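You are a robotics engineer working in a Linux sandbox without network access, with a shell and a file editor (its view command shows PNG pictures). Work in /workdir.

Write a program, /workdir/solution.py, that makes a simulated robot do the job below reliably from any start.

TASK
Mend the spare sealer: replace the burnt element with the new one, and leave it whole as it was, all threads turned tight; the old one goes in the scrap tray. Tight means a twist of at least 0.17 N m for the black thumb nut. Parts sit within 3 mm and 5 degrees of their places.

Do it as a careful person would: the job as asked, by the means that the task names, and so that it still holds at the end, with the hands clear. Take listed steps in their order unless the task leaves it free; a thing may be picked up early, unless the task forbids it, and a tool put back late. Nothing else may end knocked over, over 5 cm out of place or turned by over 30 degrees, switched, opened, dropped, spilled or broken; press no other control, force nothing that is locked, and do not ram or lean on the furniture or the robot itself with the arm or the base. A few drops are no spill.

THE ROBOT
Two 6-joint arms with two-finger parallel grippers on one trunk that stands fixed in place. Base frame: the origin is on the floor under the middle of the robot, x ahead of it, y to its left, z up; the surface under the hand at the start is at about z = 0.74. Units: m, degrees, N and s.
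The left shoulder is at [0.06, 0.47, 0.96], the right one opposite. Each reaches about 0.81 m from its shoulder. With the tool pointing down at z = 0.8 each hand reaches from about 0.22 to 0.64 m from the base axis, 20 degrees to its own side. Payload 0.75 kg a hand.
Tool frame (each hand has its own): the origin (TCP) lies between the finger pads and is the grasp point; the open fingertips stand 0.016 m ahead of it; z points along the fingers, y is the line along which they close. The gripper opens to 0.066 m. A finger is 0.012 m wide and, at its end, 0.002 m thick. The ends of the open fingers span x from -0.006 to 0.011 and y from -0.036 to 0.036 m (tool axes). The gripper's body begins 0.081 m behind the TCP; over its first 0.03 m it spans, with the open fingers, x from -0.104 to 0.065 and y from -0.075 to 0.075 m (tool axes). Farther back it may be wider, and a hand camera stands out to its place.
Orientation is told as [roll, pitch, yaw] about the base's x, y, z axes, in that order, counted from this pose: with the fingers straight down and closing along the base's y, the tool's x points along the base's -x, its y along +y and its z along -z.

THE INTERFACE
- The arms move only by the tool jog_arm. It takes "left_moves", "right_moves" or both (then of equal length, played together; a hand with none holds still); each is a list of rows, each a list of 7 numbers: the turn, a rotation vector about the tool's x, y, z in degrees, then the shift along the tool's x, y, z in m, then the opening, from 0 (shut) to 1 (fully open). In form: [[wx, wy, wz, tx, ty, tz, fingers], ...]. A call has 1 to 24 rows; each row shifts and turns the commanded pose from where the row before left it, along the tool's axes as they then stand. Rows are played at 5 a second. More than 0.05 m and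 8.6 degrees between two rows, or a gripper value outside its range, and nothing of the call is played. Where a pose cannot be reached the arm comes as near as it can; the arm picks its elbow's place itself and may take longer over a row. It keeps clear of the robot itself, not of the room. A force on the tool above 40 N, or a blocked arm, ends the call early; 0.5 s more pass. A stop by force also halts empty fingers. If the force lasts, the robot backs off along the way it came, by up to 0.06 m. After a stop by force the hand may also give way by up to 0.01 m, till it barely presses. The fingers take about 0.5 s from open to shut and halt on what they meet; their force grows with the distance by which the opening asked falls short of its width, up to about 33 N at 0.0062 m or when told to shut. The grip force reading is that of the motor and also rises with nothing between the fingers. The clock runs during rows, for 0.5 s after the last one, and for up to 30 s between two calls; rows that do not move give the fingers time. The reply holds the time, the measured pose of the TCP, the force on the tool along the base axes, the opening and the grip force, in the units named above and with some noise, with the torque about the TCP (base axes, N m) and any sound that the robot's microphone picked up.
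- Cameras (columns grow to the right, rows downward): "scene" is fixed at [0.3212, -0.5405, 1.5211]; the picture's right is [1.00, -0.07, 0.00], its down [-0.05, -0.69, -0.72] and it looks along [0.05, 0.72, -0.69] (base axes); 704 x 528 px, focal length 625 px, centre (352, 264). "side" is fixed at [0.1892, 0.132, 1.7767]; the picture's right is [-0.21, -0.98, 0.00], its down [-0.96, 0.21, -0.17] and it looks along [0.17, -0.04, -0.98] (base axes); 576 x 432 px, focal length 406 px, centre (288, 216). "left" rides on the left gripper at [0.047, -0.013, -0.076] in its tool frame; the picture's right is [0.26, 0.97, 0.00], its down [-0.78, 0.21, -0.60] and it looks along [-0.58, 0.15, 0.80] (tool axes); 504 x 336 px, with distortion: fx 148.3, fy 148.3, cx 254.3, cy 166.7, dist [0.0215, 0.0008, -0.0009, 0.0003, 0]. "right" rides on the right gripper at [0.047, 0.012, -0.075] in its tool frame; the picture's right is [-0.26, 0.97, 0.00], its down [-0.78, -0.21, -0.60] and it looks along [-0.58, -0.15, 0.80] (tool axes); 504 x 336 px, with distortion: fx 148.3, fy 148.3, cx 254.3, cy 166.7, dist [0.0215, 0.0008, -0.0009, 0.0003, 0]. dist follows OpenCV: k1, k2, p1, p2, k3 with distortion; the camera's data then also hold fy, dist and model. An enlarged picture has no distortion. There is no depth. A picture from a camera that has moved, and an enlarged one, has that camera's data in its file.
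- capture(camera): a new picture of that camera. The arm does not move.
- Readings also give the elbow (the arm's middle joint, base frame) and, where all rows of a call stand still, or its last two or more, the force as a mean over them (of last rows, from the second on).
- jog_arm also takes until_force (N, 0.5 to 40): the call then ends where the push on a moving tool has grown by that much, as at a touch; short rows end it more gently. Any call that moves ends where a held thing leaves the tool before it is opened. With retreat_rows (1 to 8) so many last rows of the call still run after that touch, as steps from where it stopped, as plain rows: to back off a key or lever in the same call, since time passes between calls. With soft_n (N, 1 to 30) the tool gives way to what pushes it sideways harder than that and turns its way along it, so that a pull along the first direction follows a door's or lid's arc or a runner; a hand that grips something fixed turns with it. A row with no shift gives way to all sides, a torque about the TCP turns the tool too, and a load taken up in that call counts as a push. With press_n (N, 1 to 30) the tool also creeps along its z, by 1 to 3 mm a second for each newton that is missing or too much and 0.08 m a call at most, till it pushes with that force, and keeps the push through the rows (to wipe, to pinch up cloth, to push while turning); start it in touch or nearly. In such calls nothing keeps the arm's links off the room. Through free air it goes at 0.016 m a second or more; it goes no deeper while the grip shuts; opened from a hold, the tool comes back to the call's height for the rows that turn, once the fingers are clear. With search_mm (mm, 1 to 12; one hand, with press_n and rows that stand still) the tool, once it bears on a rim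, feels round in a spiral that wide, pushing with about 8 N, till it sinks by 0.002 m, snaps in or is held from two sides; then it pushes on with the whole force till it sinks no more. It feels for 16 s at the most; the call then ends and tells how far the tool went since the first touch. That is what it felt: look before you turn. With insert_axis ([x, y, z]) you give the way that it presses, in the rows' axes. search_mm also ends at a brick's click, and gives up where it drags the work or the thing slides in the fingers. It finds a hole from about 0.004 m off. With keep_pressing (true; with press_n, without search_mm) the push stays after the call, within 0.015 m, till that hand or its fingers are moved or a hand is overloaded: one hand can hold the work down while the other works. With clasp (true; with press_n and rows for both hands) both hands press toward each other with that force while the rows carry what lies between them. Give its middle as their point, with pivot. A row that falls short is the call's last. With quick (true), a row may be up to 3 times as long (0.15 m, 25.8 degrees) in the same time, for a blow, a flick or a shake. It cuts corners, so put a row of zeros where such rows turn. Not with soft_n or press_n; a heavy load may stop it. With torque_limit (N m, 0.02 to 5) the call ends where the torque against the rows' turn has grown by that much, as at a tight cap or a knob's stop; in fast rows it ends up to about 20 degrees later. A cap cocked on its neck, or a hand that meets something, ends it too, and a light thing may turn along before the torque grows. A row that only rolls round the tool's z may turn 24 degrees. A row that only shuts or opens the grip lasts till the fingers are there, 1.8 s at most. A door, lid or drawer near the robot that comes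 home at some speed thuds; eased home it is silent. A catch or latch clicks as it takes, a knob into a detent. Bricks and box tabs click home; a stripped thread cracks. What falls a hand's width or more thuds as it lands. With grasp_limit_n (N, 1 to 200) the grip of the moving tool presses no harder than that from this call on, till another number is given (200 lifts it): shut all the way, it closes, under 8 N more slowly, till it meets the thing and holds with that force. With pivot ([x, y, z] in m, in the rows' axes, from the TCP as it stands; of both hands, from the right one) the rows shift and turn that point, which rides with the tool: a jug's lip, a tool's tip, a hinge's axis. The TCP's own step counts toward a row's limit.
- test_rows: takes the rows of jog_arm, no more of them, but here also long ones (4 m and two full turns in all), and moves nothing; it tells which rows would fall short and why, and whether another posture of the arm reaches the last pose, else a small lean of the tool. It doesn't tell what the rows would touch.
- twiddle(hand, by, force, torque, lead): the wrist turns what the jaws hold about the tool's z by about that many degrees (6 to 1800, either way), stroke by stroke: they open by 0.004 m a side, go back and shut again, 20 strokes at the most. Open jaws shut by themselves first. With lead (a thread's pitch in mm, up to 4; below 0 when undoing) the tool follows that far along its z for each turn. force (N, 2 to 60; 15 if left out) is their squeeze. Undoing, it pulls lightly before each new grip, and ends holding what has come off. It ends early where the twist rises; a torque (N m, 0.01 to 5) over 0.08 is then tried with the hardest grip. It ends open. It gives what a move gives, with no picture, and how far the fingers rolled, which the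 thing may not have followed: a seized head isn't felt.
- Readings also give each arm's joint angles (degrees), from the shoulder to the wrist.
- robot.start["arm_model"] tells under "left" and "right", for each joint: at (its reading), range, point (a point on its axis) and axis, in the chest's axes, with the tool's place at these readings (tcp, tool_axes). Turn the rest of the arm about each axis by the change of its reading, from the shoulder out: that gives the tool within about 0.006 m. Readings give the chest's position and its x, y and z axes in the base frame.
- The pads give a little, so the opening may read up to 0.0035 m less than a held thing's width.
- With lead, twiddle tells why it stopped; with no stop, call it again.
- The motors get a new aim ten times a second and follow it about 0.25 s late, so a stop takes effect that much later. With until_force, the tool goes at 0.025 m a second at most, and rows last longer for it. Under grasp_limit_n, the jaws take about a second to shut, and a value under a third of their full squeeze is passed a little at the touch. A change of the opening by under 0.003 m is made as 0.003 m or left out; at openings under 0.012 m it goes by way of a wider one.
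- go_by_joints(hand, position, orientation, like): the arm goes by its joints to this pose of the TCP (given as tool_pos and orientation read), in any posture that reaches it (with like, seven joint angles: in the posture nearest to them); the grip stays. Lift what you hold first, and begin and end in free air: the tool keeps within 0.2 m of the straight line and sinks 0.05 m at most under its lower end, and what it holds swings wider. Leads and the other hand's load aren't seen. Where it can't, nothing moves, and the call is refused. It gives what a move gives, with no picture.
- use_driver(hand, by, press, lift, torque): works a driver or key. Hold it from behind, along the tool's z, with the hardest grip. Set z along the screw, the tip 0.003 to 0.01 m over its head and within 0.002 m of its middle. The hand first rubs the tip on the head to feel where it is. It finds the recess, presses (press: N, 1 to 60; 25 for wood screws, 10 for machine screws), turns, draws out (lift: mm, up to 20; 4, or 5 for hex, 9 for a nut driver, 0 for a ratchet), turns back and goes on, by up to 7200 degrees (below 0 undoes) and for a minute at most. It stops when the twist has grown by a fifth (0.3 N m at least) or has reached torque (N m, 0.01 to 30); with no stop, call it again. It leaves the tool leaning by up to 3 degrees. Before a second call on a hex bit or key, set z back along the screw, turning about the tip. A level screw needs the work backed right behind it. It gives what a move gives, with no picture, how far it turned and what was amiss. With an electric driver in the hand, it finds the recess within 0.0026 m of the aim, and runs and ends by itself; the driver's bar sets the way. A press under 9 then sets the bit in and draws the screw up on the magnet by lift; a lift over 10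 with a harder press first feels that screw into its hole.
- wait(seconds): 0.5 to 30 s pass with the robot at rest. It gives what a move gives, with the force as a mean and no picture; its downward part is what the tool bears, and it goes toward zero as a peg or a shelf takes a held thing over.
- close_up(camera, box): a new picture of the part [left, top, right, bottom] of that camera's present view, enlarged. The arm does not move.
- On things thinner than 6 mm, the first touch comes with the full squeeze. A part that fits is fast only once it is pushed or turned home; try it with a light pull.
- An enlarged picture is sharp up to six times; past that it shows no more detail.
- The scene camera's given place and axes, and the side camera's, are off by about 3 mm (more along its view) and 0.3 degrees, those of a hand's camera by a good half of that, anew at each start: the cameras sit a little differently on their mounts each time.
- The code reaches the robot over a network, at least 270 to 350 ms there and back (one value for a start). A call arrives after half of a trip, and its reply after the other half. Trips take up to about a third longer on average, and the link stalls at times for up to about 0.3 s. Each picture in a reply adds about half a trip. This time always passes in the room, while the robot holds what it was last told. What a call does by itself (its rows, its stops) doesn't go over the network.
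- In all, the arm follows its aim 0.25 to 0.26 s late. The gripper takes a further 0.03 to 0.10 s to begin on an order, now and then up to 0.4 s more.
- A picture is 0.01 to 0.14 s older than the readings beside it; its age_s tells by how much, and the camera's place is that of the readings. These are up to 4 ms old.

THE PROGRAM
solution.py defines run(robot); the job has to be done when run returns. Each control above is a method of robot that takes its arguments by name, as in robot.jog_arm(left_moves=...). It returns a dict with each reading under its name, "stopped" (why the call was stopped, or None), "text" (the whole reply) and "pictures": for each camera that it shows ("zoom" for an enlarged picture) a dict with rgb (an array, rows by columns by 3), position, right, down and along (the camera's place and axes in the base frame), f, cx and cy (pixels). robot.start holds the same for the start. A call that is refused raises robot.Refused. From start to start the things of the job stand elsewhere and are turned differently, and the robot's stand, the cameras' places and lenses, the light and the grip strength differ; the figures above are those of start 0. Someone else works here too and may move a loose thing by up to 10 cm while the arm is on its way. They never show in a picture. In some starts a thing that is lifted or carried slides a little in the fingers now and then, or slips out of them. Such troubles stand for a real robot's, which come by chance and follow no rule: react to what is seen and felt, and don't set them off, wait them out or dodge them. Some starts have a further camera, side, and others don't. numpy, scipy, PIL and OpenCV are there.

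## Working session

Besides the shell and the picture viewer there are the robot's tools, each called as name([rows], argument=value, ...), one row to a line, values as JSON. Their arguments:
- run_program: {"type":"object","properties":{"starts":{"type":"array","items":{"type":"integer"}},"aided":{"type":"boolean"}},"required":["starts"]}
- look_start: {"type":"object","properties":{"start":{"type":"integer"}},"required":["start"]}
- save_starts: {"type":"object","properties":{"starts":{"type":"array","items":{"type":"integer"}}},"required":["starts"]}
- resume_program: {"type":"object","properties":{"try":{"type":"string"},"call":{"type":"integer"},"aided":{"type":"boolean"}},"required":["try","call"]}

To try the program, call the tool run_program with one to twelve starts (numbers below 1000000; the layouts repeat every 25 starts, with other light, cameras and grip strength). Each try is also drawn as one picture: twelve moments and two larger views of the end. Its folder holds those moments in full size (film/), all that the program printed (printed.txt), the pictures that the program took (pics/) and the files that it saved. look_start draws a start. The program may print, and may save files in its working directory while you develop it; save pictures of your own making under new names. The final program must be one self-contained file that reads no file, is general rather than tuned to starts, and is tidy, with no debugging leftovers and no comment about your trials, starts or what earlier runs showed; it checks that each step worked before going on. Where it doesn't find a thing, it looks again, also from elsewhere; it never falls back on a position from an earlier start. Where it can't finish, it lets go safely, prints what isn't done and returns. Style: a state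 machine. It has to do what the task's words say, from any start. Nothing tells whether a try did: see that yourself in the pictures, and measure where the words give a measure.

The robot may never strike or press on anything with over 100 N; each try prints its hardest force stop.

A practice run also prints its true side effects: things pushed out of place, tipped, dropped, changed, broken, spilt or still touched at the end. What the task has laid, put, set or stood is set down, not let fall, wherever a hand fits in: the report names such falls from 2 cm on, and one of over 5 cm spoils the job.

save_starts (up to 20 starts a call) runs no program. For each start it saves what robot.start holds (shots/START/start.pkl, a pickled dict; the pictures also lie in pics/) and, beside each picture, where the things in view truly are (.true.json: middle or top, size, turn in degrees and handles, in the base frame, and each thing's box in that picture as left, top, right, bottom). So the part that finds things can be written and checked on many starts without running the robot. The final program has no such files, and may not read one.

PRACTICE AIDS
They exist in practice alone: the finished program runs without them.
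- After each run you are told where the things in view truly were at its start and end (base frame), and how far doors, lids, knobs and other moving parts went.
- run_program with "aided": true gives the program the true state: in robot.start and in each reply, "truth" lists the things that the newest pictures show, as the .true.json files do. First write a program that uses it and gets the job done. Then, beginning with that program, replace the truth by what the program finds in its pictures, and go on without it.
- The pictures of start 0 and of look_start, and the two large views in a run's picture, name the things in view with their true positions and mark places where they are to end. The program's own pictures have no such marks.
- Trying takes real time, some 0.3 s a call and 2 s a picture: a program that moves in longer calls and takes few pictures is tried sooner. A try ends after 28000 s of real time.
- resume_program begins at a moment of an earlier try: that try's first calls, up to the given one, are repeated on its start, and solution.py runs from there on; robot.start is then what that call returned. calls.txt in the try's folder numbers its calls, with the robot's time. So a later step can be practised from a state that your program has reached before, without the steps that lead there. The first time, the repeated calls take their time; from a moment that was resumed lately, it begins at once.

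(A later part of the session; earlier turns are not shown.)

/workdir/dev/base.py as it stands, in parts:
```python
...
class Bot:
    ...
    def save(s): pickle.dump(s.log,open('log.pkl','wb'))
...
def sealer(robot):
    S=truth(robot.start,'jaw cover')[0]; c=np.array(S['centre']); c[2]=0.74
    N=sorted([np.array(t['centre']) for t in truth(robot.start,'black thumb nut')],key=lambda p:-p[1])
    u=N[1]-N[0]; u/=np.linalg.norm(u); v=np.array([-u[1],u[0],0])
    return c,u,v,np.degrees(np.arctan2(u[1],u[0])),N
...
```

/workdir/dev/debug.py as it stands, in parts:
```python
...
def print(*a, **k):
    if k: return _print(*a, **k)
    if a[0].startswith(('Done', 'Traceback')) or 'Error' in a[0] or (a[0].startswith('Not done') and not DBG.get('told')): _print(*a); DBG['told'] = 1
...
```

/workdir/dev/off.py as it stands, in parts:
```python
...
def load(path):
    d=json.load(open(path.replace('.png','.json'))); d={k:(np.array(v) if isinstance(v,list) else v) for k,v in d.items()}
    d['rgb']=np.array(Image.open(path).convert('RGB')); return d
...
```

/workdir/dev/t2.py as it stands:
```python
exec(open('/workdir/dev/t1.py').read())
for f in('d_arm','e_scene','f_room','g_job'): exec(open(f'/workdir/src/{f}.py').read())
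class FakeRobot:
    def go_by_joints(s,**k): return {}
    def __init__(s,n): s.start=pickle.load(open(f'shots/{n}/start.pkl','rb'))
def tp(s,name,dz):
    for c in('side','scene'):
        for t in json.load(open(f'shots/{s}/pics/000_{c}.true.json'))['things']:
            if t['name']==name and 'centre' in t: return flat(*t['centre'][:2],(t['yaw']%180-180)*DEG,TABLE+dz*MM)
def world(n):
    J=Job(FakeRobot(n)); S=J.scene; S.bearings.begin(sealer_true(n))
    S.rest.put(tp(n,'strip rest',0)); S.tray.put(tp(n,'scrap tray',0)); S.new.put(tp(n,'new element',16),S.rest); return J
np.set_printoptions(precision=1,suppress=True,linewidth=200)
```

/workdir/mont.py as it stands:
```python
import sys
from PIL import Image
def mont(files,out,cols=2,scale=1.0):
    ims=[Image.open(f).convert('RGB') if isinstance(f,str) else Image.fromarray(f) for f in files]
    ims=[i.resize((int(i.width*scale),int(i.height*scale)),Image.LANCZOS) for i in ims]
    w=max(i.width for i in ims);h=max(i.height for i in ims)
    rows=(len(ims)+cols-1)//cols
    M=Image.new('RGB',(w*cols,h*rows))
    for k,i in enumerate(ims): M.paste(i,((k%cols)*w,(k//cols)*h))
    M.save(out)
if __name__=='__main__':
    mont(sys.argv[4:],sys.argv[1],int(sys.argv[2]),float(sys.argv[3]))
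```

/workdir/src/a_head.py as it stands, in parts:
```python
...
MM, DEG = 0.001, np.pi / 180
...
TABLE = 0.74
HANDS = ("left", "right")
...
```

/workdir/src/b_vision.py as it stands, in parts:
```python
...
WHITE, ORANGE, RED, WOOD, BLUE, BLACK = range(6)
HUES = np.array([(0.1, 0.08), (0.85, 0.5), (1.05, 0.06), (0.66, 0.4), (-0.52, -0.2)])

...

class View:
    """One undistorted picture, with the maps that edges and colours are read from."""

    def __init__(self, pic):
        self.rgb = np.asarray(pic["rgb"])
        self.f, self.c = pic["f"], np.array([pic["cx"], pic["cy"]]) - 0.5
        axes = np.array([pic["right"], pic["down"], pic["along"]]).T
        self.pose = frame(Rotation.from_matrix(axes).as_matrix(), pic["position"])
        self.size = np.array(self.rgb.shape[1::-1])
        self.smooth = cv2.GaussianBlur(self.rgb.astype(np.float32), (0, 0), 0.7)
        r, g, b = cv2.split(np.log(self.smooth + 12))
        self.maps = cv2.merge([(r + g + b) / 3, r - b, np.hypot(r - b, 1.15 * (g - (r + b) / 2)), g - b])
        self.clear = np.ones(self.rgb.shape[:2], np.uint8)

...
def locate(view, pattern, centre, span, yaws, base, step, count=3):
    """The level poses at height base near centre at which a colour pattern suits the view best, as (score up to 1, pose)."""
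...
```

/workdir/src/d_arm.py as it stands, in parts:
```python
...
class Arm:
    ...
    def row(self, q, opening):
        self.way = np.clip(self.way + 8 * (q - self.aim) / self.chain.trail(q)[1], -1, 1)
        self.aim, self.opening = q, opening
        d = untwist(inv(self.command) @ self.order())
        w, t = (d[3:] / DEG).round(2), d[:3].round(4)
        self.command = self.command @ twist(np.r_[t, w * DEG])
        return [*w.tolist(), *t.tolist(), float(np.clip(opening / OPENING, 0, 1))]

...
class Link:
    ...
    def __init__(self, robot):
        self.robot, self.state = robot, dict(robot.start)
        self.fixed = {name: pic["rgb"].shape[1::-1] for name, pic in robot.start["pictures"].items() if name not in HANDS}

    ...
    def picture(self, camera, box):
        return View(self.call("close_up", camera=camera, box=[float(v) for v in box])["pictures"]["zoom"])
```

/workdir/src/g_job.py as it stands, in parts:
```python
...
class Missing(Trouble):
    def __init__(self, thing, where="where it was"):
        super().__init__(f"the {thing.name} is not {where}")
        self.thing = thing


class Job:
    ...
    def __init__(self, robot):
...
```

run_program(starts=[24,31000,47126,58352,64478,72604,83730,91856,105982,236109,377235,518362])

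```text
start 24: the program ran to its end; ended at 1691 s after 863 calls; force stops 0; side effects: none; picture: runs/034_start24/film.png
truly, at the start (base frame, m): spare sealer middle [0.5, 0.193, 0.796], turned -82.0 degrees; new element middle [0.306, 0.188, 0.758], turned -96.0 degrees; jaw cover middle [0.503, 0.168, 0.802], turned -82.0 degrees; black thumb nut middle [0.489, 0.267, 0.814], turned -82.0 degrees; black thumb nut middle [0.518, 0.069, 0.814], turned -82.0 degrees; burnt element middle [0.503, 0.168, 0.802], turned -82.0 degrees; scrap tray top [0.603, 0.185, 0.744], turned -82.0 degrees; spare sealer arm middle [0.471, 0.391, 0.985], turned to 115.0 degrees (shut 0.0, open 115.0); folded red t-shirt middle [0.52, -0.105, 0.771], turned -81.0 degrees; folded grey t-shirt middle [0.517, -0.102, 0.75], turned -83.0 degrees; strip rest middle [0.35, 0.184, 0.748], turned -96.0 degrees; scrap tray middle [0.603, 0.185, 0.753], turned -82.0 degrees; yellow t-shirt middle [0.475, -0.353, 0.77], its own corners (two of the hem, then the upper outer ends) [[0.395, -0.343, 0.742], [0.468, -0.383, 0.744], [0.475, -0.439, 0.741], [0.408, -0.272, 0.741]], the middle of its top edge [0.576, -0.364, 0.749], 17% lying open
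truly, at the end (base frame, m): spare sealer middle [0.499, 0.192, 0.796], turned -82.0 degrees; new element middle [0.503, 0.167, 0.802], turned -82.0 degrees; jaw cover middle [0.503, 0.168, 0.802], turned -82.0 degrees; black thumb nut middle [0.488, 0.267, 0.814], turned -69.0 degrees; black thumb nut middle [0.516, 0.068, 0.814], turned 120.0 degrees; burnt element middle [0.584, 0.176, 0.746], turned -80.0 degrees; scrap tray top [0.579, 0.182, 0.744], turned -81.0 degrees; spare sealer arm middle [0.471, 0.391, 0.985], turned to 115.0 degrees (shut 0.0, open 115.0); yellow t-shirt middle [0.475, -0.353, 0.77], its own corners (two of the hem, then the upper outer ends) [[0.395, -0.343, 0.742], [0.468, -0.383, 0.744], [0.475, -0.439, 0.741], [0.408, -0.272, 0.741]], the middle of its top edge [0.576, -0.364, 0.749], 17% lying open; strip rest middle [0.35, 0.184, 0.748], turned -96.0 degrees
truly, parts that move: spare sealer arm turns from 0 (shut) to 115 (open) degrees: 115 at the start, 115 to 115 on the way, 115 at the end
Done: the new element is in, the cover is on, both nuts are tight and the old element is in the tray.

start 31000: the program ran to its end; ended at 1647 s after 853 calls; force stops 0; side effects: none; picture: runs/034_start31000/film.png
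truly, at the start (base frame, m): spare sealer middle [0.456, 0.127, 0.796], turned -93.0 degrees; new element middle [0.263, 0.07, 0.758], turned -90.0 degrees; jaw cover middle [0.454, 0.102, 0.802], turned -93.0 degrees; black thumb nut middle [0.46, 0.202, 0.814], turned -93.0 degrees; black thumb nut middle [0.448, 0.002, 0.814], turned -93.0 degrees; scrap tray top [0.568, 0.077, 0.744], turned -90.0 degrees; spare sealer arm middle [0.468, 0.328, 0.985], turned to 115.0 degrees (shut 0.0, open 115.0); strip rest middle [0.307, 0.07, 0.748], turned -90.0 degrees; folded red t-shirt middle [0.448, -0.2, 0.771], turned -88.0 degrees; folded grey t-shirt middle [0.445, -0.196, 0.75], turned -91.0 degrees; scrap tray middle [0.568, 0.077, 0.753], turned -90.0 degrees
truly, at the end (base frame, m): spare sealer middle [0.454, 0.126, 0.796], turned -94.0 degrees; new element middle [0.451, 0.102, 0.802], turned -94.0 degrees; jaw cover middle [0.451, 0.101, 0.802], turned -94.0 degrees; black thumb nut middle [0.459, 0.201, 0.814], turned -64.0 degrees; black thumb nut middle [0.445, 0.002, 0.814], turned 120.0 degrees; burnt element middle [0.536, 0.086, 0.746], turned -97.0 degrees; scrap tray top [0.531, 0.077, 0.744], turned -95.0 degrees; yellow t-shirt middle [0.37, -0.44, 0.77], its own corners (two of the hem, then the upper outer ends) [[0.293, -0.419, 0.742], [0.359, -0.468, 0.744], [0.359, -0.525, 0.741], [0.315, -0.351, 0.741]], the middle of its top edge [0.469, -0.464, 0.749], 17% lying open; spare sealer arm middle [0.468, 0.327, 0.985], turned to 115.0 degrees (shut 0.0, open 115.0)
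truly, parts that move: spare sealer arm turns from 0 (shut) to 115 (open) degrees: 115 at the start, 115 to 115 on the way, 115 at the end
Done: the new element is in, the cover is on, both nuts are tight and the old element is in the tray.

start 47126: the program ran to its end; ended at 2362 s after 1428 calls; force stops 0; side effects: none; picture: runs/034_start47126/film.png
truly, at the start (base frame, m): spare sealer middle [0.453, -0.01, 0.796], turned -98.0 degrees; new element middle [0.261, -0.065, 0.758], turned -98.0 degrees; jaw cover middle [0.449, -0.035, 0.802], turned -98.0 degrees; black thumb nut middle [0.463, 0.064, 0.814], turned -98.0 degrees; black thumb nut middle [0.436, -0.134, 0.814], turned -98.0 degrees; scrap tray top [0.562, -0.067, 0.744], turned -92.0 degrees; spare sealer arm middle [0.481, 0.189, 0.985], turned to 115.0 degrees (shut 0.0, open 115.0); folded red t-shirt middle [0.428, -0.337, 0.771], turned -91.0 degrees; folded grey t-shirt middle [0.425, -0.334, 0.75], turned -94.0 degrees; strip rest middle [0.305, -0.071, 0.748], turned -98.0 degrees; scrap tray middle [0.562, -0.067, 0.753], turned -92.0 degrees; yellow t-shirt middle [0.339, -0.573, 0.77], its own corners (two of the hem, then the upper outer ends) [[0.262, -0.549, 0.742], [0.327, -0.601, 0.744], [0.323, -0.658, 0.741], [0.288, -0.482, 0.741]], the middle of its top edge [0.436, -0.602, 0.749], 17% lying open
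truly, at the end (base frame, m): spare sealer middle [0.452, -0.012, 0.796], turned -98.0 degrees; new element middle [0.448, -0.036, 0.802], turned -98.0 degrees; jaw cover middle [0.448, -0.036, 0.802], turned -98.0 degrees; black thumb nut middle [0.462, 0.063, 0.814], turned 70.0 degrees; black thumb nut middle [0.434, -0.135, 0.814], turned 148.0 degrees; burnt element middle [0.531, -0.065, 0.746], turned -98.0 degrees; scrap tray top [0.526, -0.067, 0.744], turned -101.0 degrees; yellow t-shirt middle [0.339, -0.573, 0.77], its own corners (two of the hem, then the upper outer ends) [[0.262, -0.549, 0.742], [0.327, -0.601, 0.744], [0.323, -0.658, 0.741], [0.288, -0.482, 0.741]], the middle of its top edge [0.436, -0.602, 0.749], 17% lying open; folded red t-shirt middle [0.428, -0.337, 0.771], turned -91.0 degrees; folded grey t-shirt middle [0.425, -0.334, 0.75], turned -94.0 degrees; spare sealer arm middle [0.48, 0.187, 0.985], turned to 115.0 degrees (shut 0.0, open 115.0)
truly, parts that move: spare sealer arm turns from 0 (shut) to 115 (open) degrees: 115 at the start, 115 to 115 on the way, 115 at the end
calibrate: the left hand's camera shows no sealer
calibrate: the left hand's camera shows no sealer
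calibrate: the left hand's camera shows no sealer
calibrate: the left hand's camera shows no sealer
calibrate: the left hand's camera shows no sealer
calibrate: the left hand's camera shows no sealer
calibrate: the left hand's camera shows no sealer
calibrate: the left hand's camera shows no sealer
search: there is no clear way for the right hand
fit: the front nut did not go onto its studs
tighten: the front nut is not where it was
Done: the new element is in, the cover is on, both nuts are tight and the old element is in the tray.

start 58352: the program ran to its end; ended at 1691 s after 897 calls; force stops 0; side effects: none; picture: runs/034_start58352/film.png
truly, at the start (base frame, m): spare sealer middle [0.473, 0.087, 0.796], turned -86.0 degrees; new element middle [0.293, 0.042, 0.758], turned -71.0 degrees; jaw cover middle [0.475, 0.062, 0.802], turned -86.0 degrees; black thumb nut middle [0.469, 0.162, 0.814], turned -86.0 degrees; black thumb nut middle [0.481, -0.038, 0.814], turned -86.0 degrees; burnt element middle [0.475, 0.062, 0.802], turned -86.0 degrees; scrap tray top [0.584, 0.077, 0.744], turned -80.0 degrees; spare sealer arm middle [0.461, 0.287, 0.985], turned to 115.0 degrees (shut 0.0, open 115.0); strip rest middle [0.334, 0.056, 0.748], turned -71.0 degrees; folded red t-shirt middle [0.513, -0.216, 0.771], turned -78.0 degrees; folded grey t-shirt middle [0.51, -0.213, 0.75], turned -81.0 degrees; scrap tray middle [0.584, 0.077, 0.753], turned -80.0 degrees
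truly, at the end (base frame, m): spare sealer middle [0.473, 0.087, 0.796], turned -86.0 degrees; new element middle [0.475, 0.062, 0.802], turned -86.0 degrees; jaw cover middle [0.476, 0.062, 0.802], turned -86.0 degrees; black thumb nut middle [0.468, 0.162, 0.814], turned -128.0 degrees; black thumb nut middle [0.482, -0.037, 0.814], turned -141.0 degrees; burnt element middle [0.558, 0.081, 0.746], turned -90.0 degrees; scrap tray top [0.553, 0.073, 0.744], turned -87.0 degrees; spare sealer arm middle [0.459, 0.288, 0.985], turned to 115.0 degrees (shut 0.0, open 115.0); yellow t-shirt middle [0.479, -0.466, 0.77], its own corners (two of the hem, then the upper outer ends) [[0.399, -0.46, 0.742], [0.473, -0.496, 0.744], [0.482, -0.552, 0.741], [0.408, -0.388, 0.741]], the middle of its top edge [0.58, -0.472, 0.749], 17% lying open
truly, parts that move: spare sealer arm turns from 0 (shut) to 115 (open) degrees: 115 at the start, 115 to 115 on the way, 115 at the end
set_down: the scrap tray is not where it was
Done: the new element is in, the cover is on, both nuts are tight and the old element is in the tray.

start 64478: the program ran to its end; ended at 1712 s after 906 calls; force stops 0; side effects: none; picture: runs/034_start64478/film.png
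truly, at the start (base frame, m): spare sealer middle [0.465, 0.076, 0.796], turned -72.0 degrees; new element middle [0.281, 0.03, 0.758], turned -77.0 degrees; jaw cover middle [0.472, 0.052, 0.802], turned -72.0 degrees; black thumb nut middle [0.442, 0.147, 0.814], turned -72.0 degrees; black thumb nut middle [0.503, -0.043, 0.814], turned -72.0 degrees; scrap tray top [0.577, 0.073, 0.744], turned -78.0 degrees; spare sealer arm middle [0.404, 0.267, 0.985], turned to 115.0 degrees (shut 0.0, open 115.0); strip rest middle [0.323, 0.04, 0.748], turned -77.0 degrees; folded red t-shirt middle [0.516, -0.223, 0.771], turned -76.0 degrees; folded grey t-shirt middle [0.513, -0.22, 0.75], turned -79.0 degrees; scrap tray middle [0.577, 0.073, 0.753], turned -78.0 degrees
truly, at the end (base frame, m): spare sealer middle [0.463, 0.075, 0.796], turned -73.0 degrees; new element middle [0.47, 0.051, 0.802], turned -73.0 degrees; jaw cover middle [0.471, 0.052, 0.802], turned -73.0 degrees; black thumb nut middle [0.442, 0.147, 0.814], turned -39.0 degrees; black thumb nut middle [0.5, -0.044, 0.814], turned 119.0 degrees; burnt element middle [0.556, 0.086, 0.746], turned -68.0 degrees; scrap tray top [0.548, 0.068, 0.744], turned -71.0 degrees; spare sealer arm middle [0.405, 0.267, 0.985], turned to 115.0 degrees (shut 0.0, open 115.0); yellow t-shirt middle [0.49, -0.474, 0.77], its own corners (two of the hem, then the upper outer ends) [[0.41, -0.47, 0.742], [0.486, -0.504, 0.744], [0.497, -0.56, 0.741], [0.417, -0.398, 0.741]], the middle of its top edge [0.592, -0.477, 0.749], 17% lying open
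truly, parts that move: spare sealer arm turns from 0 (shut) to 115 (open) degrees: 115 at the start, 115 to 115 on the way, 115 at the end
fit: the front nut did not go onto its studs
Done: the new element is in, the cover is on, both nuts are tight and the old element is in the tray.

start 72604: the program ran to its end; ended at 1759 s after 983 calls; force stops 0; side effects: none; picture: runs/034_start72604/film.png
truly, at the start (base frame, m): spare sealer middle [0.476, -0.076, 0.796], turned -80.0 degrees; new element middle [0.297, -0.095, 0.758], turned -89.0 degrees; jaw cover middle [0.48, -0.1, 0.802], turned -80.0 degrees; black thumb nut middle [0.463, -0.002, 0.814], turned -80.0 degrees; black thumb nut middle [0.497, -0.199, 0.814], turned -80.0 degrees; scrap tray top [0.593, -0.093, 0.744], turned -87.0 degrees; spare sealer arm middle [0.441, 0.122, 0.985], turned to 115.0 degrees (shut 0.0, open 115.0); strip rest middle [0.341, -0.095, 0.748], turned -89.0 degrees; folded red t-shirt middle [0.486, -0.375, 0.771], turned -86.0 degrees; folded grey t-shirt middle [0.483, -0.372, 0.75], turned -88.0 degrees; scrap tray middle [0.593, -0.093, 0.753], turned -87.0 degrees; yellow t-shirt middle [0.419, -0.618, 0.77], its own corners (two of the hem, then the upper outer ends) [[0.341, -0.602, 0.742], [0.41, -0.647, 0.744], [0.412, -0.704, 0.741], [0.36, -0.532, 0.741]], the middle of its top edge [0.519, -0.638, 0.749], 17% lying open
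truly, at the end (base frame, m): spare sealer middle [0.475, -0.077, 0.796], turned -80.0 degrees; new element middle [0.48, -0.102, 0.802], turned -80.0 degrees; jaw cover middle [0.48, -0.101, 0.802], turned -80.0 degrees; black thumb nut middle [0.463, -0.003, 0.814], turned 88.0 degrees; black thumb nut middle [0.497, -0.2, 0.814], turned -91.0 degrees; burnt element middle [0.567, -0.101, 0.746], turned -76.0 degrees; scrap tray top [0.559, -0.095, 0.744], turned -80.0 degrees; yellow t-shirt middle [0.419, -0.618, 0.77], its own corners (two of the hem, then the upper outer ends) [[0.341, -0.602, 0.742], [0.41, -0.647, 0.744], [0.412, -0.704, 0.741], [0.36, -0.532, 0.741]], the middle of its top edge [0.519, -0.638, 0.749], 17% lying open; folded red t-shirt middle [0.486, -0.375, 0.771], turned -86.0 degrees; folded grey t-shirt middle [0.483, -0.372, 0.75], turned -88.0 degrees
truly, parts that move: spare sealer arm turns from 0 (shut) to 115 (open) degrees: 115 at the start, 115 to 115 on the way, 115 at the end
Done: the new element is in, the cover is on, both nuts are tight and the old element is in the tray.

start 83730: the program ran to its end; ended at 1956 s after 1117 calls; force stops 0; side effects: none; picture: runs/034_start83730/film.png
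truly, at the start (base frame, m): spare sealer middle [0.47, 0.082, 0.796], turned -91.0 degrees; new element middle [0.293, -0.013, 0.758], turned -84.0 degrees; jaw cover middle [0.47, 0.057, 0.802], turned -91.0 degrees; black thumb nut middle [0.471, 0.157, 0.814], turned -91.0 degrees; black thumb nut middle [0.469, -0.043, 0.814], turned -91.0 degrees; scrap tray top [0.589, 0.031, 0.744], turned -88.0 degrees; spare sealer arm middle [0.472, 0.283, 0.985], turned to 115.0 degrees (shut 0.0, open 115.0); strip rest middle [0.337, -0.008, 0.748], turned -84.0 degrees; folded red t-shirt middle [0.476, -0.249, 0.771], turned -87.0 degrees; folded grey t-shirt middle [0.473, -0.245, 0.75], turned -89.0 degrees; scrap tray middle [0.589, 0.031, 0.753], turned -88.0 degrees
truly, at the end (base frame, m): spare sealer middle [0.466, 0.082, 0.796], turned -92.0 degrees; new element middle [0.465, 0.056, 0.802], turned -92.0 degrees; jaw cover middle [0.465, 0.057, 0.802], turned -92.0 degrees; black thumb nut middle [0.469, 0.157, 0.814], turned -162.0 degrees; black thumb nut middle [0.46, -0.043, 0.814], turned 156.0 degrees; burnt element middle [0.559, 0.083, 0.759], turned -107.0 degrees; scrap tray top [0.551, 0.029, 0.744], turned -96.0 degrees; yellow t-shirt middle [0.405, -0.491, 0.77], its own corners (two of the hem, then the upper outer ends) [[0.327, -0.472, 0.742], [0.395, -0.519, 0.744], [0.396, -0.577, 0.741], [0.347, -0.403, 0.741]], the middle of its top edge [0.504, -0.512, 0.749], 17% lying open; spare sealer arm middle [0.474, 0.283, 0.985], turned to 115.0 degrees (shut 0.0, open 115.0); folded red t-shirt middle [0.476, -0.249, 0.771], turned -87.0 degrees; folded grey t-shirt middle [0.473, -0.245, 0.75], turned -89.0 degrees
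truly, parts that move: spare sealer arm turns from 0 (shut) to 115 (open) degrees: 115 at the start, 115 to 115 on the way, 115 at the end
set_down: the left hand was stopped in row 6 (left hand): the held thing left the tool; the commanded pose is now the measured one
take: the burnt element is not where a hand can bring it to the scrap tray
take: the burnt element is not where a hand can bring it to the scrap tray
take: the burnt element is not where a hand can bring it to the scrap tray
take: the burnt element is not where a hand can bring it to the scrap tray
take: the burnt element is not where a hand can bring it to the scrap tray
search: the burnt element is not to be found
take: the burnt element is not where a hand can bring it to the scrap tray
search: the burnt element is not to be found
take: the burnt element is not where a hand can bring it to the scrap tray
Not done: burnt element to the scrap tray

start 91856: the program ran to its end; ended at 1720 s after 957 calls; force stops 0; side effects: none; picture: runs/034_start91856/film.png
truly, at the start (base frame, m): spare sealer middle [0.481, -0.058, 0.796], turned -102.0 degrees; new element middle [0.284, -0.048, 0.758], turned -100.0 degrees; jaw cover middle [0.476, -0.082, 0.802], turned -102.0 degrees; black thumb nut middle [0.497, 0.015, 0.814], turned -102.0 degrees; black thumb nut middle [0.454, -0.18, 0.814], turned -102.0 degrees; burnt element middle [0.476, -0.082, 0.802], turned -102.0 degrees; scrap tray top [0.57, -0.123, 0.744], turned -99.0 degrees; spare sealer arm middle [0.524, 0.138, 0.985], turned to 115.0 degrees (shut 0.0, open 115.0); strip rest middle [0.327, -0.056, 0.748], turned -100.0 degrees; folded red t-shirt middle [0.406, -0.376, 0.771], turned -98.0 degrees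; folded grey t-shirt middle [0.404, -0.372, 0.75], turned -100.0 degrees; scrap tray middle [0.57, -0.123, 0.753], turned -99.0 degrees; sealer leaflet middle [0.703, -0.25, 0.873], turned -99.0 degrees
truly, at the end (base frame, m): spare sealer middle [0.475, -0.058, 0.796], turned -104.0 degrees; new element middle [0.468, -0.083, 0.802], turned -104.0 degrees; jaw cover middle [0.468, -0.082, 0.802], turned -104.0 degrees; black thumb nut middle [0.493, 0.014, 0.814], turned -107.0 degrees; black thumb nut middle [0.444, -0.179, 0.814], turned -112.0 degrees; burnt element middle [0.547, -0.126, 0.746], turned -109.0 degrees; scrap tray top [0.543, -0.12, 0.744], turned -106.0 degrees; yellow t-shirt middle [0.29, -0.6, 0.77], its own corners (two of the hem, then the upper outer ends) [[0.217, -0.567, 0.742], [0.275, -0.626, 0.744], [0.265, -0.683, 0.741], [0.25, -0.503, 0.741]], the middle of its top edge [0.383, -0.64, 0.749], 17% lying open; folded red t-shirt middle [0.406, -0.376, 0.771], turned -98.0 degrees; folded grey t-shirt middle [0.404, -0.372, 0.75], turned -100.0 degrees
truly, parts that move: spare sealer arm turns from 0 (shut) to 115 (open) degrees: 115 at the start, 115 to 115 on the way, 115 at the end
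draw_up: the scrap tray is not where it was
take: the right hand was stopped in row 6 (right hand): the held thing left the tool; the commanded pose is now the measured one
Done: the new element is in, the cover is on, both nuts are tight and the old element is in the tray.

start 105982: the program ran to its end; ended at 1667 s after 854 calls; force stops 0; side effects: none; picture: runs/034_start105982/film.png
truly, at the start (base frame, m): spare sealer middle [0.468, 0.073, 0.796], turned -89.0 degrees; new element middle [0.304, 0.1, 0.758], turned -92.0 degrees; jaw cover middle [0.468, 0.048, 0.802], turned -89.0 degrees; black thumb nut middle [0.467, 0.148, 0.814], turned -89.0 degrees; black thumb nut middle [0.47, -0.052, 0.814], turned -89.0 degrees; scrap tray top [0.586, 0.046, 0.744], turned -91.0 degrees; spare sealer arm middle [0.465, 0.274, 0.985], turned to 115.0 degrees (shut 0.0, open 115.0); folded red t-shirt middle [0.461, -0.229, 0.771], turned -89.0 degrees; strip rest middle [0.348, 0.099, 0.748], turned -92.0 degrees; folded grey t-shirt middle [0.458, -0.226, 0.75], turned -92.0 degrees; scrap tray middle [0.586, 0.046, 0.753], turned -91.0 degrees
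truly, at the end (base frame, m): spare sealer middle [0.463, 0.074, 0.796], turned -90.0 degrees; new element middle [0.463, 0.048, 0.802], turned -90.0 degrees; jaw cover middle [0.463, 0.05, 0.802], turned -90.0 degrees; black thumb nut middle [0.463, 0.149, 0.814], turned -58.0 degrees; black thumb nut middle [0.463, -0.051, 0.814], turned -40.0 degrees; burnt element middle [0.552, 0.059, 0.746], turned -89.0 degrees; scrap tray top [0.548, 0.047, 0.744], turned -86.0 degrees; yellow t-shirt middle [0.379, -0.468, 0.77], its own corners (two of the hem, then the upper outer ends) [[0.302, -0.446, 0.742], [0.368, -0.496, 0.744], [0.366, -0.553, 0.741], [0.325, -0.378, 0.741]], the middle of its top edge [0.477, -0.493, 0.749], 17% lying open; spare sealer arm middle [0.464, 0.275, 0.985], turned to 115.0 degrees (shut 0.0, open 115.0); folded red t-shirt middle [0.461, -0.229, 0.771], turned -89.0 degrees
truly, parts that move: spare sealer arm turns from 0 (shut) to 115 (open) degrees: 115 at the start, 115 to 115 on the way, 115 at the end
Done: the new element is in, the cover is on, both nuts are tight and the old element is in the tray.

start 236109: the program ran to its end; ended at 1679 s after 841 calls; force stops 0; side effects: none; picture: runs/034_start236109/film.png
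truly, at the start (base frame, m): spare sealer middle [0.48, 0.148, 0.796], turned -79.0 degrees; new element middle [0.305, 0.113, 0.758], turned -69.0 degrees; jaw cover middle [0.485, 0.124, 0.802], turned -79.0 degrees; black thumb nut middle [0.466, 0.222, 0.814], turned -79.0 degrees; black thumb nut middle [0.505, 0.026, 0.814], turned -79.0 degrees; scrap tray top [0.592, 0.149, 0.744], turned -76.0 degrees; spare sealer arm middle [0.441, 0.345, 0.985], turned to 115.0 degrees (shut 0.0, open 115.0); folded red t-shirt middle [0.542, -0.149, 0.771], turned -74.0 degrees; folded grey t-shirt middle [0.538, -0.146, 0.75], turned -77.0 degrees; strip rest middle [0.346, 0.129, 0.748], turned -69.0 degrees; scrap tray middle [0.592, 0.149, 0.753], turned -76.0 degrees; yellow t-shirt middle [0.524, -0.4, 0.77], its own corners (two of the hem, then the upper outer ends) [[0.444, -0.399, 0.742], [0.521, -0.43, 0.744], [0.534, -0.486, 0.741], [0.449, -0.327, 0.741]], the middle of its top edge [0.626, -0.4, 0.749], 17% lying open
truly, at the end (base frame, m): spare sealer middle [0.479, 0.148, 0.796], turned -79.0 degrees; new element middle [0.484, 0.123, 0.802], turned -79.0 degrees; jaw cover middle [0.484, 0.124, 0.802], turned -79.0 degrees; black thumb nut middle [0.464, 0.222, 0.814], turned 92.0 degrees; black thumb nut middle [0.503, 0.026, 0.814], turned 90.0 degrees; burnt element middle [0.564, 0.137, 0.746], turned -78.0 degrees; scrap tray top [0.558, 0.142, 0.744], turned -79.0 degrees; spare sealer arm middle [0.44, 0.345, 0.985], turned to 115.0 degrees (shut 0.0, open 115.0); yellow t-shirt middle [0.524, -0.4, 0.77], its own corners (two of the hem, then the upper outer ends) [[0.444, -0.399, 0.742], [0.521, -0.43, 0.744], [0.534, -0.486, 0.741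], [0.449, -0.327, 0.741]], the middle of its top edge [0.626, -0.4, 0.749], 17% lying open
truly, parts that move: spare sealer arm turns from 0 (shut) to 115 (open) degrees: 115 at the start, 115 to 115 on the way, 115 at the end
take: the left hand was stopped in row 7 (left hand): the held thing left the tool; the commanded pose is now the measured one
Done: the new element is in, the cover is on, both nuts are tight and the old element is in the tray.

start 377235: the program ran to its end; ended at 1750 s after 921 calls; force stops 0; side effects: none; picture: runs/034_start377235/film.png
truly, at the start (base frame, m): spare sealer middle [0.464, 0.118, 0.796], turned -75.0 degrees; new element middle [0.277, 0.149, 0.758], turned -87.0 degrees; jaw cover middle [0.471, 0.094, 0.802], turned -75.0 degrees; black thumb nut middle [0.445, 0.191, 0.814], turned -75.0 degrees; black thumb nut middle [0.497, -0.002, 0.814], turned -75.0 degrees; scrap tray top [0.585, 0.123, 0.744], turned -76.0 degrees; spare sealer arm middle [0.412, 0.312, 0.985], turned to 115.0 degrees (shut 0.0, open 115.0); folded red t-shirt middle [0.534, -0.175, 0.771], turned -75.0 degrees; strip rest middle [0.321, 0.151, 0.748], turned -87.0 degrees; folded grey t-shirt middle [0.53, -0.172, 0.75], turned -77.0 degrees; scrap tray middle [0.585, 0.123, 0.753], turned -76.0 degrees; yellow t-shirt middle [0.515, -0.426, 0.77], its own corners (two of the hem, then the upper outer ends) [[0.435, -0.425, 0.742], [0.511, -0.456, 0.744], [0.524, -0.512, 0.741], [0.44, -0.353, 0.741]], the middle of its top edge [0.617, -0.426, 0.749], 17% lying open
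truly, at the end (base frame, m): spare sealer middle [0.459, 0.118, 0.796], turned -76.0 degrees; new element middle [0.465, 0.094, 0.802], turned -76.0 degrees; jaw cover middle [0.465, 0.094, 0.802], turned -76.0 degrees; black thumb nut middle [0.441, 0.191, 0.814], turned -66.0 degrees; black thumb nut middle [0.49, -0.003, 0.814], turned -164.0 degrees; burnt element middle [0.548, 0.12, 0.746], turned -74.0 degrees; scrap tray top [0.547, 0.115, 0.744], turned -73.0 degrees; spare sealer arm middle [0.41, 0.313, 0.985], turned to 115.0 degrees (shut 0.0, open 115.0); yellow t-shirt middle [0.515, -0.426, 0.77], its own corners (two of the hem, then the upper outer ends) [[0.435, -0.425, 0.742], [0.511, -0.456, 0.744], [0.524, -0.512, 0.741], [0.44, -0.353, 0.741]], the middle of its top edge [0.617, -0.426, 0.749], 17% lying open
truly, parts that move: spare sealer arm turns from 0 (shut) to 115 (open) degrees: 115 at the start, 115 to 115 on the way, 115 at the end
take: the left hand was stopped in row 14 (left hand): the held thing left the tool; the commanded pose is now the measured one
Done: the new element is in, the cover is on, both nuts are tight and the old element is in the tray.

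start 518362: the program ran to its end; ended at 1665 s after 912 calls; force stops 0; side effects: none; picture: runs/034_start518362/film.png
truly, at the start (base frame, m): spare sealer middle [0.478, -0.098, 0.796], turned -99.0 degrees; new element middle [0.311, -0.044, 0.758], turned -99.0 degrees; jaw cover middle [0.474, -0.122, 0.802], turned -99.0 degrees; black thumb nut middle [0.489, -0.024, 0.814], turned -99.0 degrees; black thumb nut middle [0.459, -0.221, 0.814], turned -99.0 degrees; scrap tray top [0.592, -0.139, 0.744], turned -100.0 degrees; spare sealer arm middle [0.508, 0.101, 0.985], turned to 115.0 degrees (shut 0.0, open 115.0); strip rest middle [0.355, -0.05, 0.748], turned -99.0 degrees; folded red t-shirt middle [0.423, -0.39, 0.771], turned -99.0 degrees; folded grey t-shirt middle [0.421, -0.386, 0.75], turned -101.0 degrees; scrap tray middle [0.592, -0.139, 0.753], turned -100.0 degrees; yellow t-shirt middle [0.304, -0.612, 0.77], its own corners (two of the hem, then the upper outer ends) [[0.231, -0.578, 0.742], [0.288, -0.638, 0.744], [0.277, -0.694, 0.741], [0.265, -0.514, 0.741]], the middle of its top edge [0.396, -0.653, 0.749], 17% lying open
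truly, at the end (base frame, m): spare sealer middle [0.476, -0.099, 0.796], turned -99.0 degrees; new element middle [0.473, -0.123, 0.802], turned -99.0 degrees; jaw cover middle [0.473, -0.123, 0.802], turned -99.0 degrees; black thumb nut middle [0.488, -0.025, 0.814], turned 135.0 degrees; black thumb nut middle [0.456, -0.222, 0.814], turned -110.0 degrees; burnt element middle [0.554, -0.138, 0.746], turned -99.0 degrees; scrap tray top [0.552, -0.133, 0.744], turned -100.0 degrees; yellow t-shirt middle [0.304, -0.612, 0.77], its own corners (two of the hem, then the upper outer ends) [[0.231, -0.578, 0.742], [0.288, -0.638, 0.744], [0.277, -0.694, 0.741], [0.265, -0.514, 0.741]], the middle of its top edge [0.396, -0.653, 0.749], 17% lying open; folded red t-shirt middle [0.423, -0.39, 0.771], turned -99.0 degrees; folded grey t-shirt middle [0.421, -0.386, 0.75], turned -101.0 degrees
truly, parts that move: spare sealer arm turns from 0 (shut) to 115 (open) degrees: 115 at the start, 115 to 115 on the way, 115 at the end
Done: the new element is in, the cover is on, both nuts are tight and the old element is in the tray.
```

```bash
cd /workdir && head -30 runs/034_start47126/calls.txt | tr '\n' ';'; ls runs/034_start47126/pics | sort -n | head -24 | tr '\n' ' '; cat dev/t1.py | head -20; python - <<'E'
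import cv2,glob,os,numpy as np
fs=sorted(glob.glob('runs/034_start47126/pics/*_zoom.png'),key=lambda f:int(os.path.basename(f).split('_')[0]))
ims=[cv2.resize(cv2.imread(f),(336,224)) for f in fs[2:14]]
cv2.imwrite('/tmp/a.png',np.vstack([np.hstack(ims[i:i+4]) for i in (0,4,8)]))
E
```

```text
1 0.2 s close_up;2 0.8 s close_up;3 2.1 s go_by_joints;4 4.0 s jog_arm;5 5.1 s go_by_joints;6 7.4 s jog_arm;7 12.1 s jog_arm;8 15.2 s jog_arm;9 16.5 s jog_arm;10 17.9 s wait;11 18.3 s close_up;12 20.2 s jog_arm;13 21.6 s wait;14 22.0 s close_up;15 22.6 s close_up;16 24.6 s jog_arm;17 25.9 s jog_arm;18 27.2 s wait;19 27.6 s close_up;20 29.5 s jog_arm;21 30.9 s wait;22 31.2 s close_up;23 31.8 s close_up;24 33.8 s jog_arm;25 35.0 s jog_arm;26 36.4 s wait;27 36.8 s close_up;28 38.5 s jog_arm;29 39.9 s wait;30 40.3 s close_up;000_left.json 000_left.png 000_right.json 000_right.png 000_scene.json 000_scene.png 000_side.json 000_side.png 001_zoom.json 001_zoom.png 002_zoom.json 002_zoom.png 014_zoom.json 014_zoom.png 017_zoom.json 017_zoom.png 018_zoom.json 018_zoom.png 023_zoom.json 023_zoom.png 027_zoom.json 027_zoom.png 028_zoom.json 028_zoom.png import sys; sys.path.insert(0,'/workdir')
exec(open('/workdir/an4.py').read().split("if __name__")[0])
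for f in('a_head','b_vision','c_shapes'): exec(open(f'/workdir/src/{f}.py').read())
from mont import mont
import time
def sealer_true(s):
    N=sorted([t['centre'] for t in json.load(open(f'shots/{s}/pics/000_side.true.json'))['things'] if 'nut' in t['name']],key=lambda p:-p[1])
    if len(N)<2: N=sorted([t['centre'] for t in json.load(open(f'shots/{s}/pics/000_scene.true.json'))['things'] if 'nut' in t['name']],key=lambda p:-p[1])
    H,F=np.array(N)[:,:2]; return flat(*(H+F)/2,np.arctan2(*(F-H)[::-1]))
if os.path.exists('/tmp/a.png'): os.remove('/tmp/a.png')
def picfile(run,n):
    """picture taken at my call number n"""
    log=pickle.load(open(run+'/log.pkl','rb'))[0]; ns=[l[0] for l in log if l[1]=='close_up']
    fs=sorted(glob.glob(run+'/pics/*_zoom.png'),key=lambda f:int(os.path.basename(f).split('_')[0])); return fs[ns.index(n)]

def viewat(run,n):
    f=picfile(run,n); return View(load(f))
def fitof(run,n,name=None):
    F=[f for f in pickle.load(open(run+'/log.pkl','rb'))[1] if min(f['n'])<=n and (name is None or f['name']==name)]; return F[-1]
def draw(v,T,lines,crop=None,k=2,gamma=.75):
```

View /tmp/a.png

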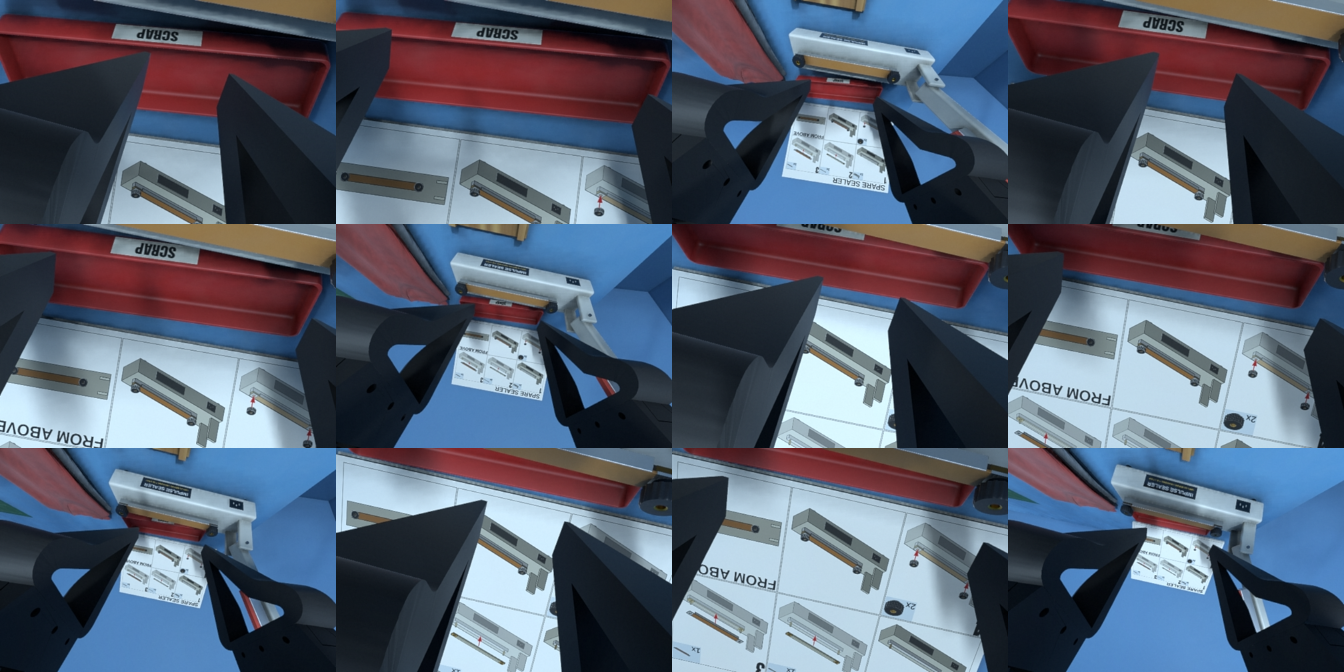

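```bash
cd /workdir && cat > dev/wb.py <<'E'
exec(open('/workdir/dev/t2.py').read())
np.set_printoptions(precision=2)
def white(rgb,q=97):
    v=cv2.GaussianBlur(rgb.astype(np.float32),(0,0),1.)[::2,::2].reshape(-1,3); v=v[v.max(1)<250]; m=v.min(1); r,g,b=np.log(v[m>=np.percentile(m,q)]+12).T
    return np.array([np.median(r-b),np.median(g-b)])
def wholes(d):
    """first whole views of each hand"""
    out={}
    for f in sorted(glob.glob(d+'/pics/*_zoom.json'),key=lambda f:int(os.path.basename(f).split('_')[0]))[:400]:
        j=json.load(open(f))
        if j['f']<170:
            p=load(f[:-4]+'png'); im=p['rgb'].astype(float); hand='left' if im[118:140,:60].mean()<im[118:140,-60:].mean() else 'right'
            out.setdefault(hand,p)
            if len(out)==2: break
    return out
if __name__=='__main__':
    D={d.split('start')[-1]:d for d in sorted(glob.glob('runs/02[2-9]_*')+glob.glob('runs/03[034]_*')) if os.path.exists(d+'/pics/000_side.png') and open(d+'/calls.txt').read(2)=='1 '}
    R=[]
    for s,d in D.items():
        W=wholes(d); R.append([int(s)]+[x for c in('scene','side','left','right') for x in white(load(f'{d}/pics/000_{c}.png')['rgb'],99 if c[0]=='s' else 97)]+[x for h in HANDS for x in (white(W[h]['rgb']) if h in W else (np.nan,)*2)])
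    R=np.array(R); np.save('/tmp/wb.npy',R); print(len(R)); print(np.nanpercentile(R[:,1:],[0,5,25,50,75,95,100],axis=0)); print(R[R[:,0]==47126]); print(np.nanpercentile(R[:,5:9]-R[:,9:],[0,5,25,50,75,95,100],axis=0))
E
python dev/wb.py; grep -n "BLUE" src/*
```

```text
86
[[-0.05 -0.03 -0.02  0.   -0.2  -0.07 -0.02 -0.01 -0.19 -0.07 -0.02 -0.  ]
 [ 0.01  0.01  0.04  0.02  0.02  0.02  0.01  0.01  0.02  0.02  0.01  0.01]
 [ 0.06  0.04  0.08  0.05  0.07  0.04  0.08  0.04  0.08  0.04  0.08  0.04]
 [ 0.11  0.06  0.11  0.06  0.1   0.06  0.11  0.06  0.11  0.07  0.11  0.07]
 [ 0.14  0.08  0.15  0.09  0.13  0.08  0.15  0.08  0.14  0.09  0.15  0.09]
 [ 0.2   0.12  0.21  0.12  0.2   0.12  0.21  0.11  0.21  0.11  0.21  0.11]
 [ 0.25  0.13  0.29  0.15  0.3   0.15  0.22  0.14  0.31  0.16  0.22  0.14]]
[[47126.       0.05     0.02     0.08     0.04    -0.2     -0.07    -0.02    -0.01    -0.19    -0.07    -0.02    -0.  ]]
[[-0.03 -0.01 -0.02 -0.01]
 [-0.02 -0.01 -0.01 -0.  ]
 [-0.01 -0.   -0.   -0.  ]
 [-0.01 -0.   -0.   -0.  ]
 [-0.   -0.    0.    0.  ]
 [ 0.    0.    0.    0.  ]
 [ 0.    0.    0.01  0.  ]]
src/b_vision.py:6:WHITE, ORANGE, RED, WOOD, BLUE, BLACK = range(6)
```

```bash
cd /workdir && cat > /tmp/e.py <<'E'
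from dev.ed import *
with Ed(B) as e:
    e.rep('''class View:
''','''def white_balance(rgb):
    """Gains that give the palest parts of a picture the hue of the white things."""
    pixels = cv2.blur(np.asarray(rgb, np.float32), (3, 3)).reshape(-1, 3)
    paleness = pixels.min(1) * (pixels.max(1) < 250)
    cast = np.log(np.median(pixels[paleness >= np.percentile(paleness, 99)], 0) + 1) - np.r_[HUES[WHITE], 0]
    return np.exp(np.clip(cast.mean() - cast, -0.25, 0.25))


class View:
''')
    e.rep("def __init__(self, pic):","def __init__(self, pic, gains=1.0):")
    e.rep("cv2.GaussianBlur(self.rgb.astype(np.float32), (0, 0), 0.7)","cv2.GaussianBlur(np.float32(self.rgb * gains), (0, 0), 0.7)")
    e.rep("WHITE, ORANGE, RED, WOOD, BLUE, BLACK = range(6)","WHITE, ORANGE, RED, WOOD, BLACK = range(5)")
    e.rep("HUES = np.array([(0.1, 0.08), (0.85, 0.5), (1.05, 0.06), (0.66, 0.4), (-0.52, -0.2)])","HUES = np.array([(0.1, 0.06), (0.85, 0.5), (1.05, 0.06), (0.66, 0.4)])")
with Ed(D) as e:
    e.rep('''        self.fixed = {''','''        self.gains = {name: white_balance(pic["rgb"]) for name, pic in robot.start["pictures"].items()}
        self.fixed = {''')
    e.rep('''["pictures"]["zoom"])''','''["pictures"]["zoom"], self.gains[camera])''')
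E
PYTHONPATH=. python /tmp/e.py
cat > dev/wb2.py <<'E'
__name__='x'; exec(open('/workdir/dev/wb.py').read())
D={d.split('start')[-1]:d for d in sorted(glob.glob('runs/02[2-9]_*')+glob.glob('runs/03[034]_*')) if os.path.exists(d+'/pics/000_side.png') and open(d+'/calls.txt').read(2)=='1 '}
S=world(0).scene; R=[]
for s,d in D.items():
    for h,p in wholes(d).items():
        g=white_balance(load(f'{d}/pics/000_{h}.png')['rgb']); row=[int(s),np.abs(np.log(g/white_balance(p['rgb']))).max(),np.log(g[0]/g[2])]
        for gg in(1.,g):
            v=View(p,gg); row.append(locate(v,S.sealer.pattern,np.array([.47,.02]),.2,np.arange(-110,-66,4)*DEG,TABLE,.005)[0][0])
        R.append(row)
R=np.array(R); print(len(R)); print(np.percentile(R[:,1:],[0,2,25,50,75,98,100],axis=0)); print(R[np.argsort(R[:,3])[:4]]); print(R[np.argsort(R[:,4])[:4]])
E
python dev/wb2.py; python - <<'E'
import cv2,glob,os,numpy as np,json
fs=sorted(glob.glob('runs/034_start83730/pics/*_zoom.png'),key=lambda f:int(os.path.basename(f).split('_')[0]))
calls=[l.split() for l in open('runs/034_start83730/calls.txt')]; ns=[int(c[0]) for c in calls if c[3]=='close_up']
k=[int(c[0]) for c in calls if c[3]=='go_by_joints']; print(k); k=k[2]
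i=[j for j,n in enumerate(ns) if n>k][0]; print(ns[i-4:i+8])
ims=[cv2.resize(cv2.imread(f),(420,280)) for f in [fs[j] for j in range(i-3,i+6)]]
cv2.imwrite('/tmp/a.png',np.vstack([np.hstack(ims[i:i+3]) for i in (0,3,6)]))
E
```

```text
172
[[ 0.   -0.22  0.16  0.32]
 [ 0.   -0.13  0.37  0.41]
 [ 0.   -0.05  0.56  0.57]
 [ 0.   -0.01  0.64  0.64]
 [ 0.    0.02  0.68  0.68]
 [ 0.02  0.11  0.75  0.75]
 [ 0.03  0.3   0.76  0.77]]
[[ 47126.        0.        0.3       0.16      0.63]
 [    40.        0.03     -0.        0.32      0.32]
 [    90.        0.01     -0.07      0.32      0.32]
 [150015.        0.01      0.03      0.34      0.33]]
[[    40.        0.03     -0.        0.32      0.32]
 [    90.        0.01     -0.07      0.32      0.32]
 [150015.        0.01      0.03      0.34      0.33]
 [    15.        0.01     -0.03      0.4       0.4 ]]
[3, 5, 401, 907, 914, 1091, 1101]
[389, 397, 398, 399, 404, 405, 406, 407, 410, 411, 412, 413]
```

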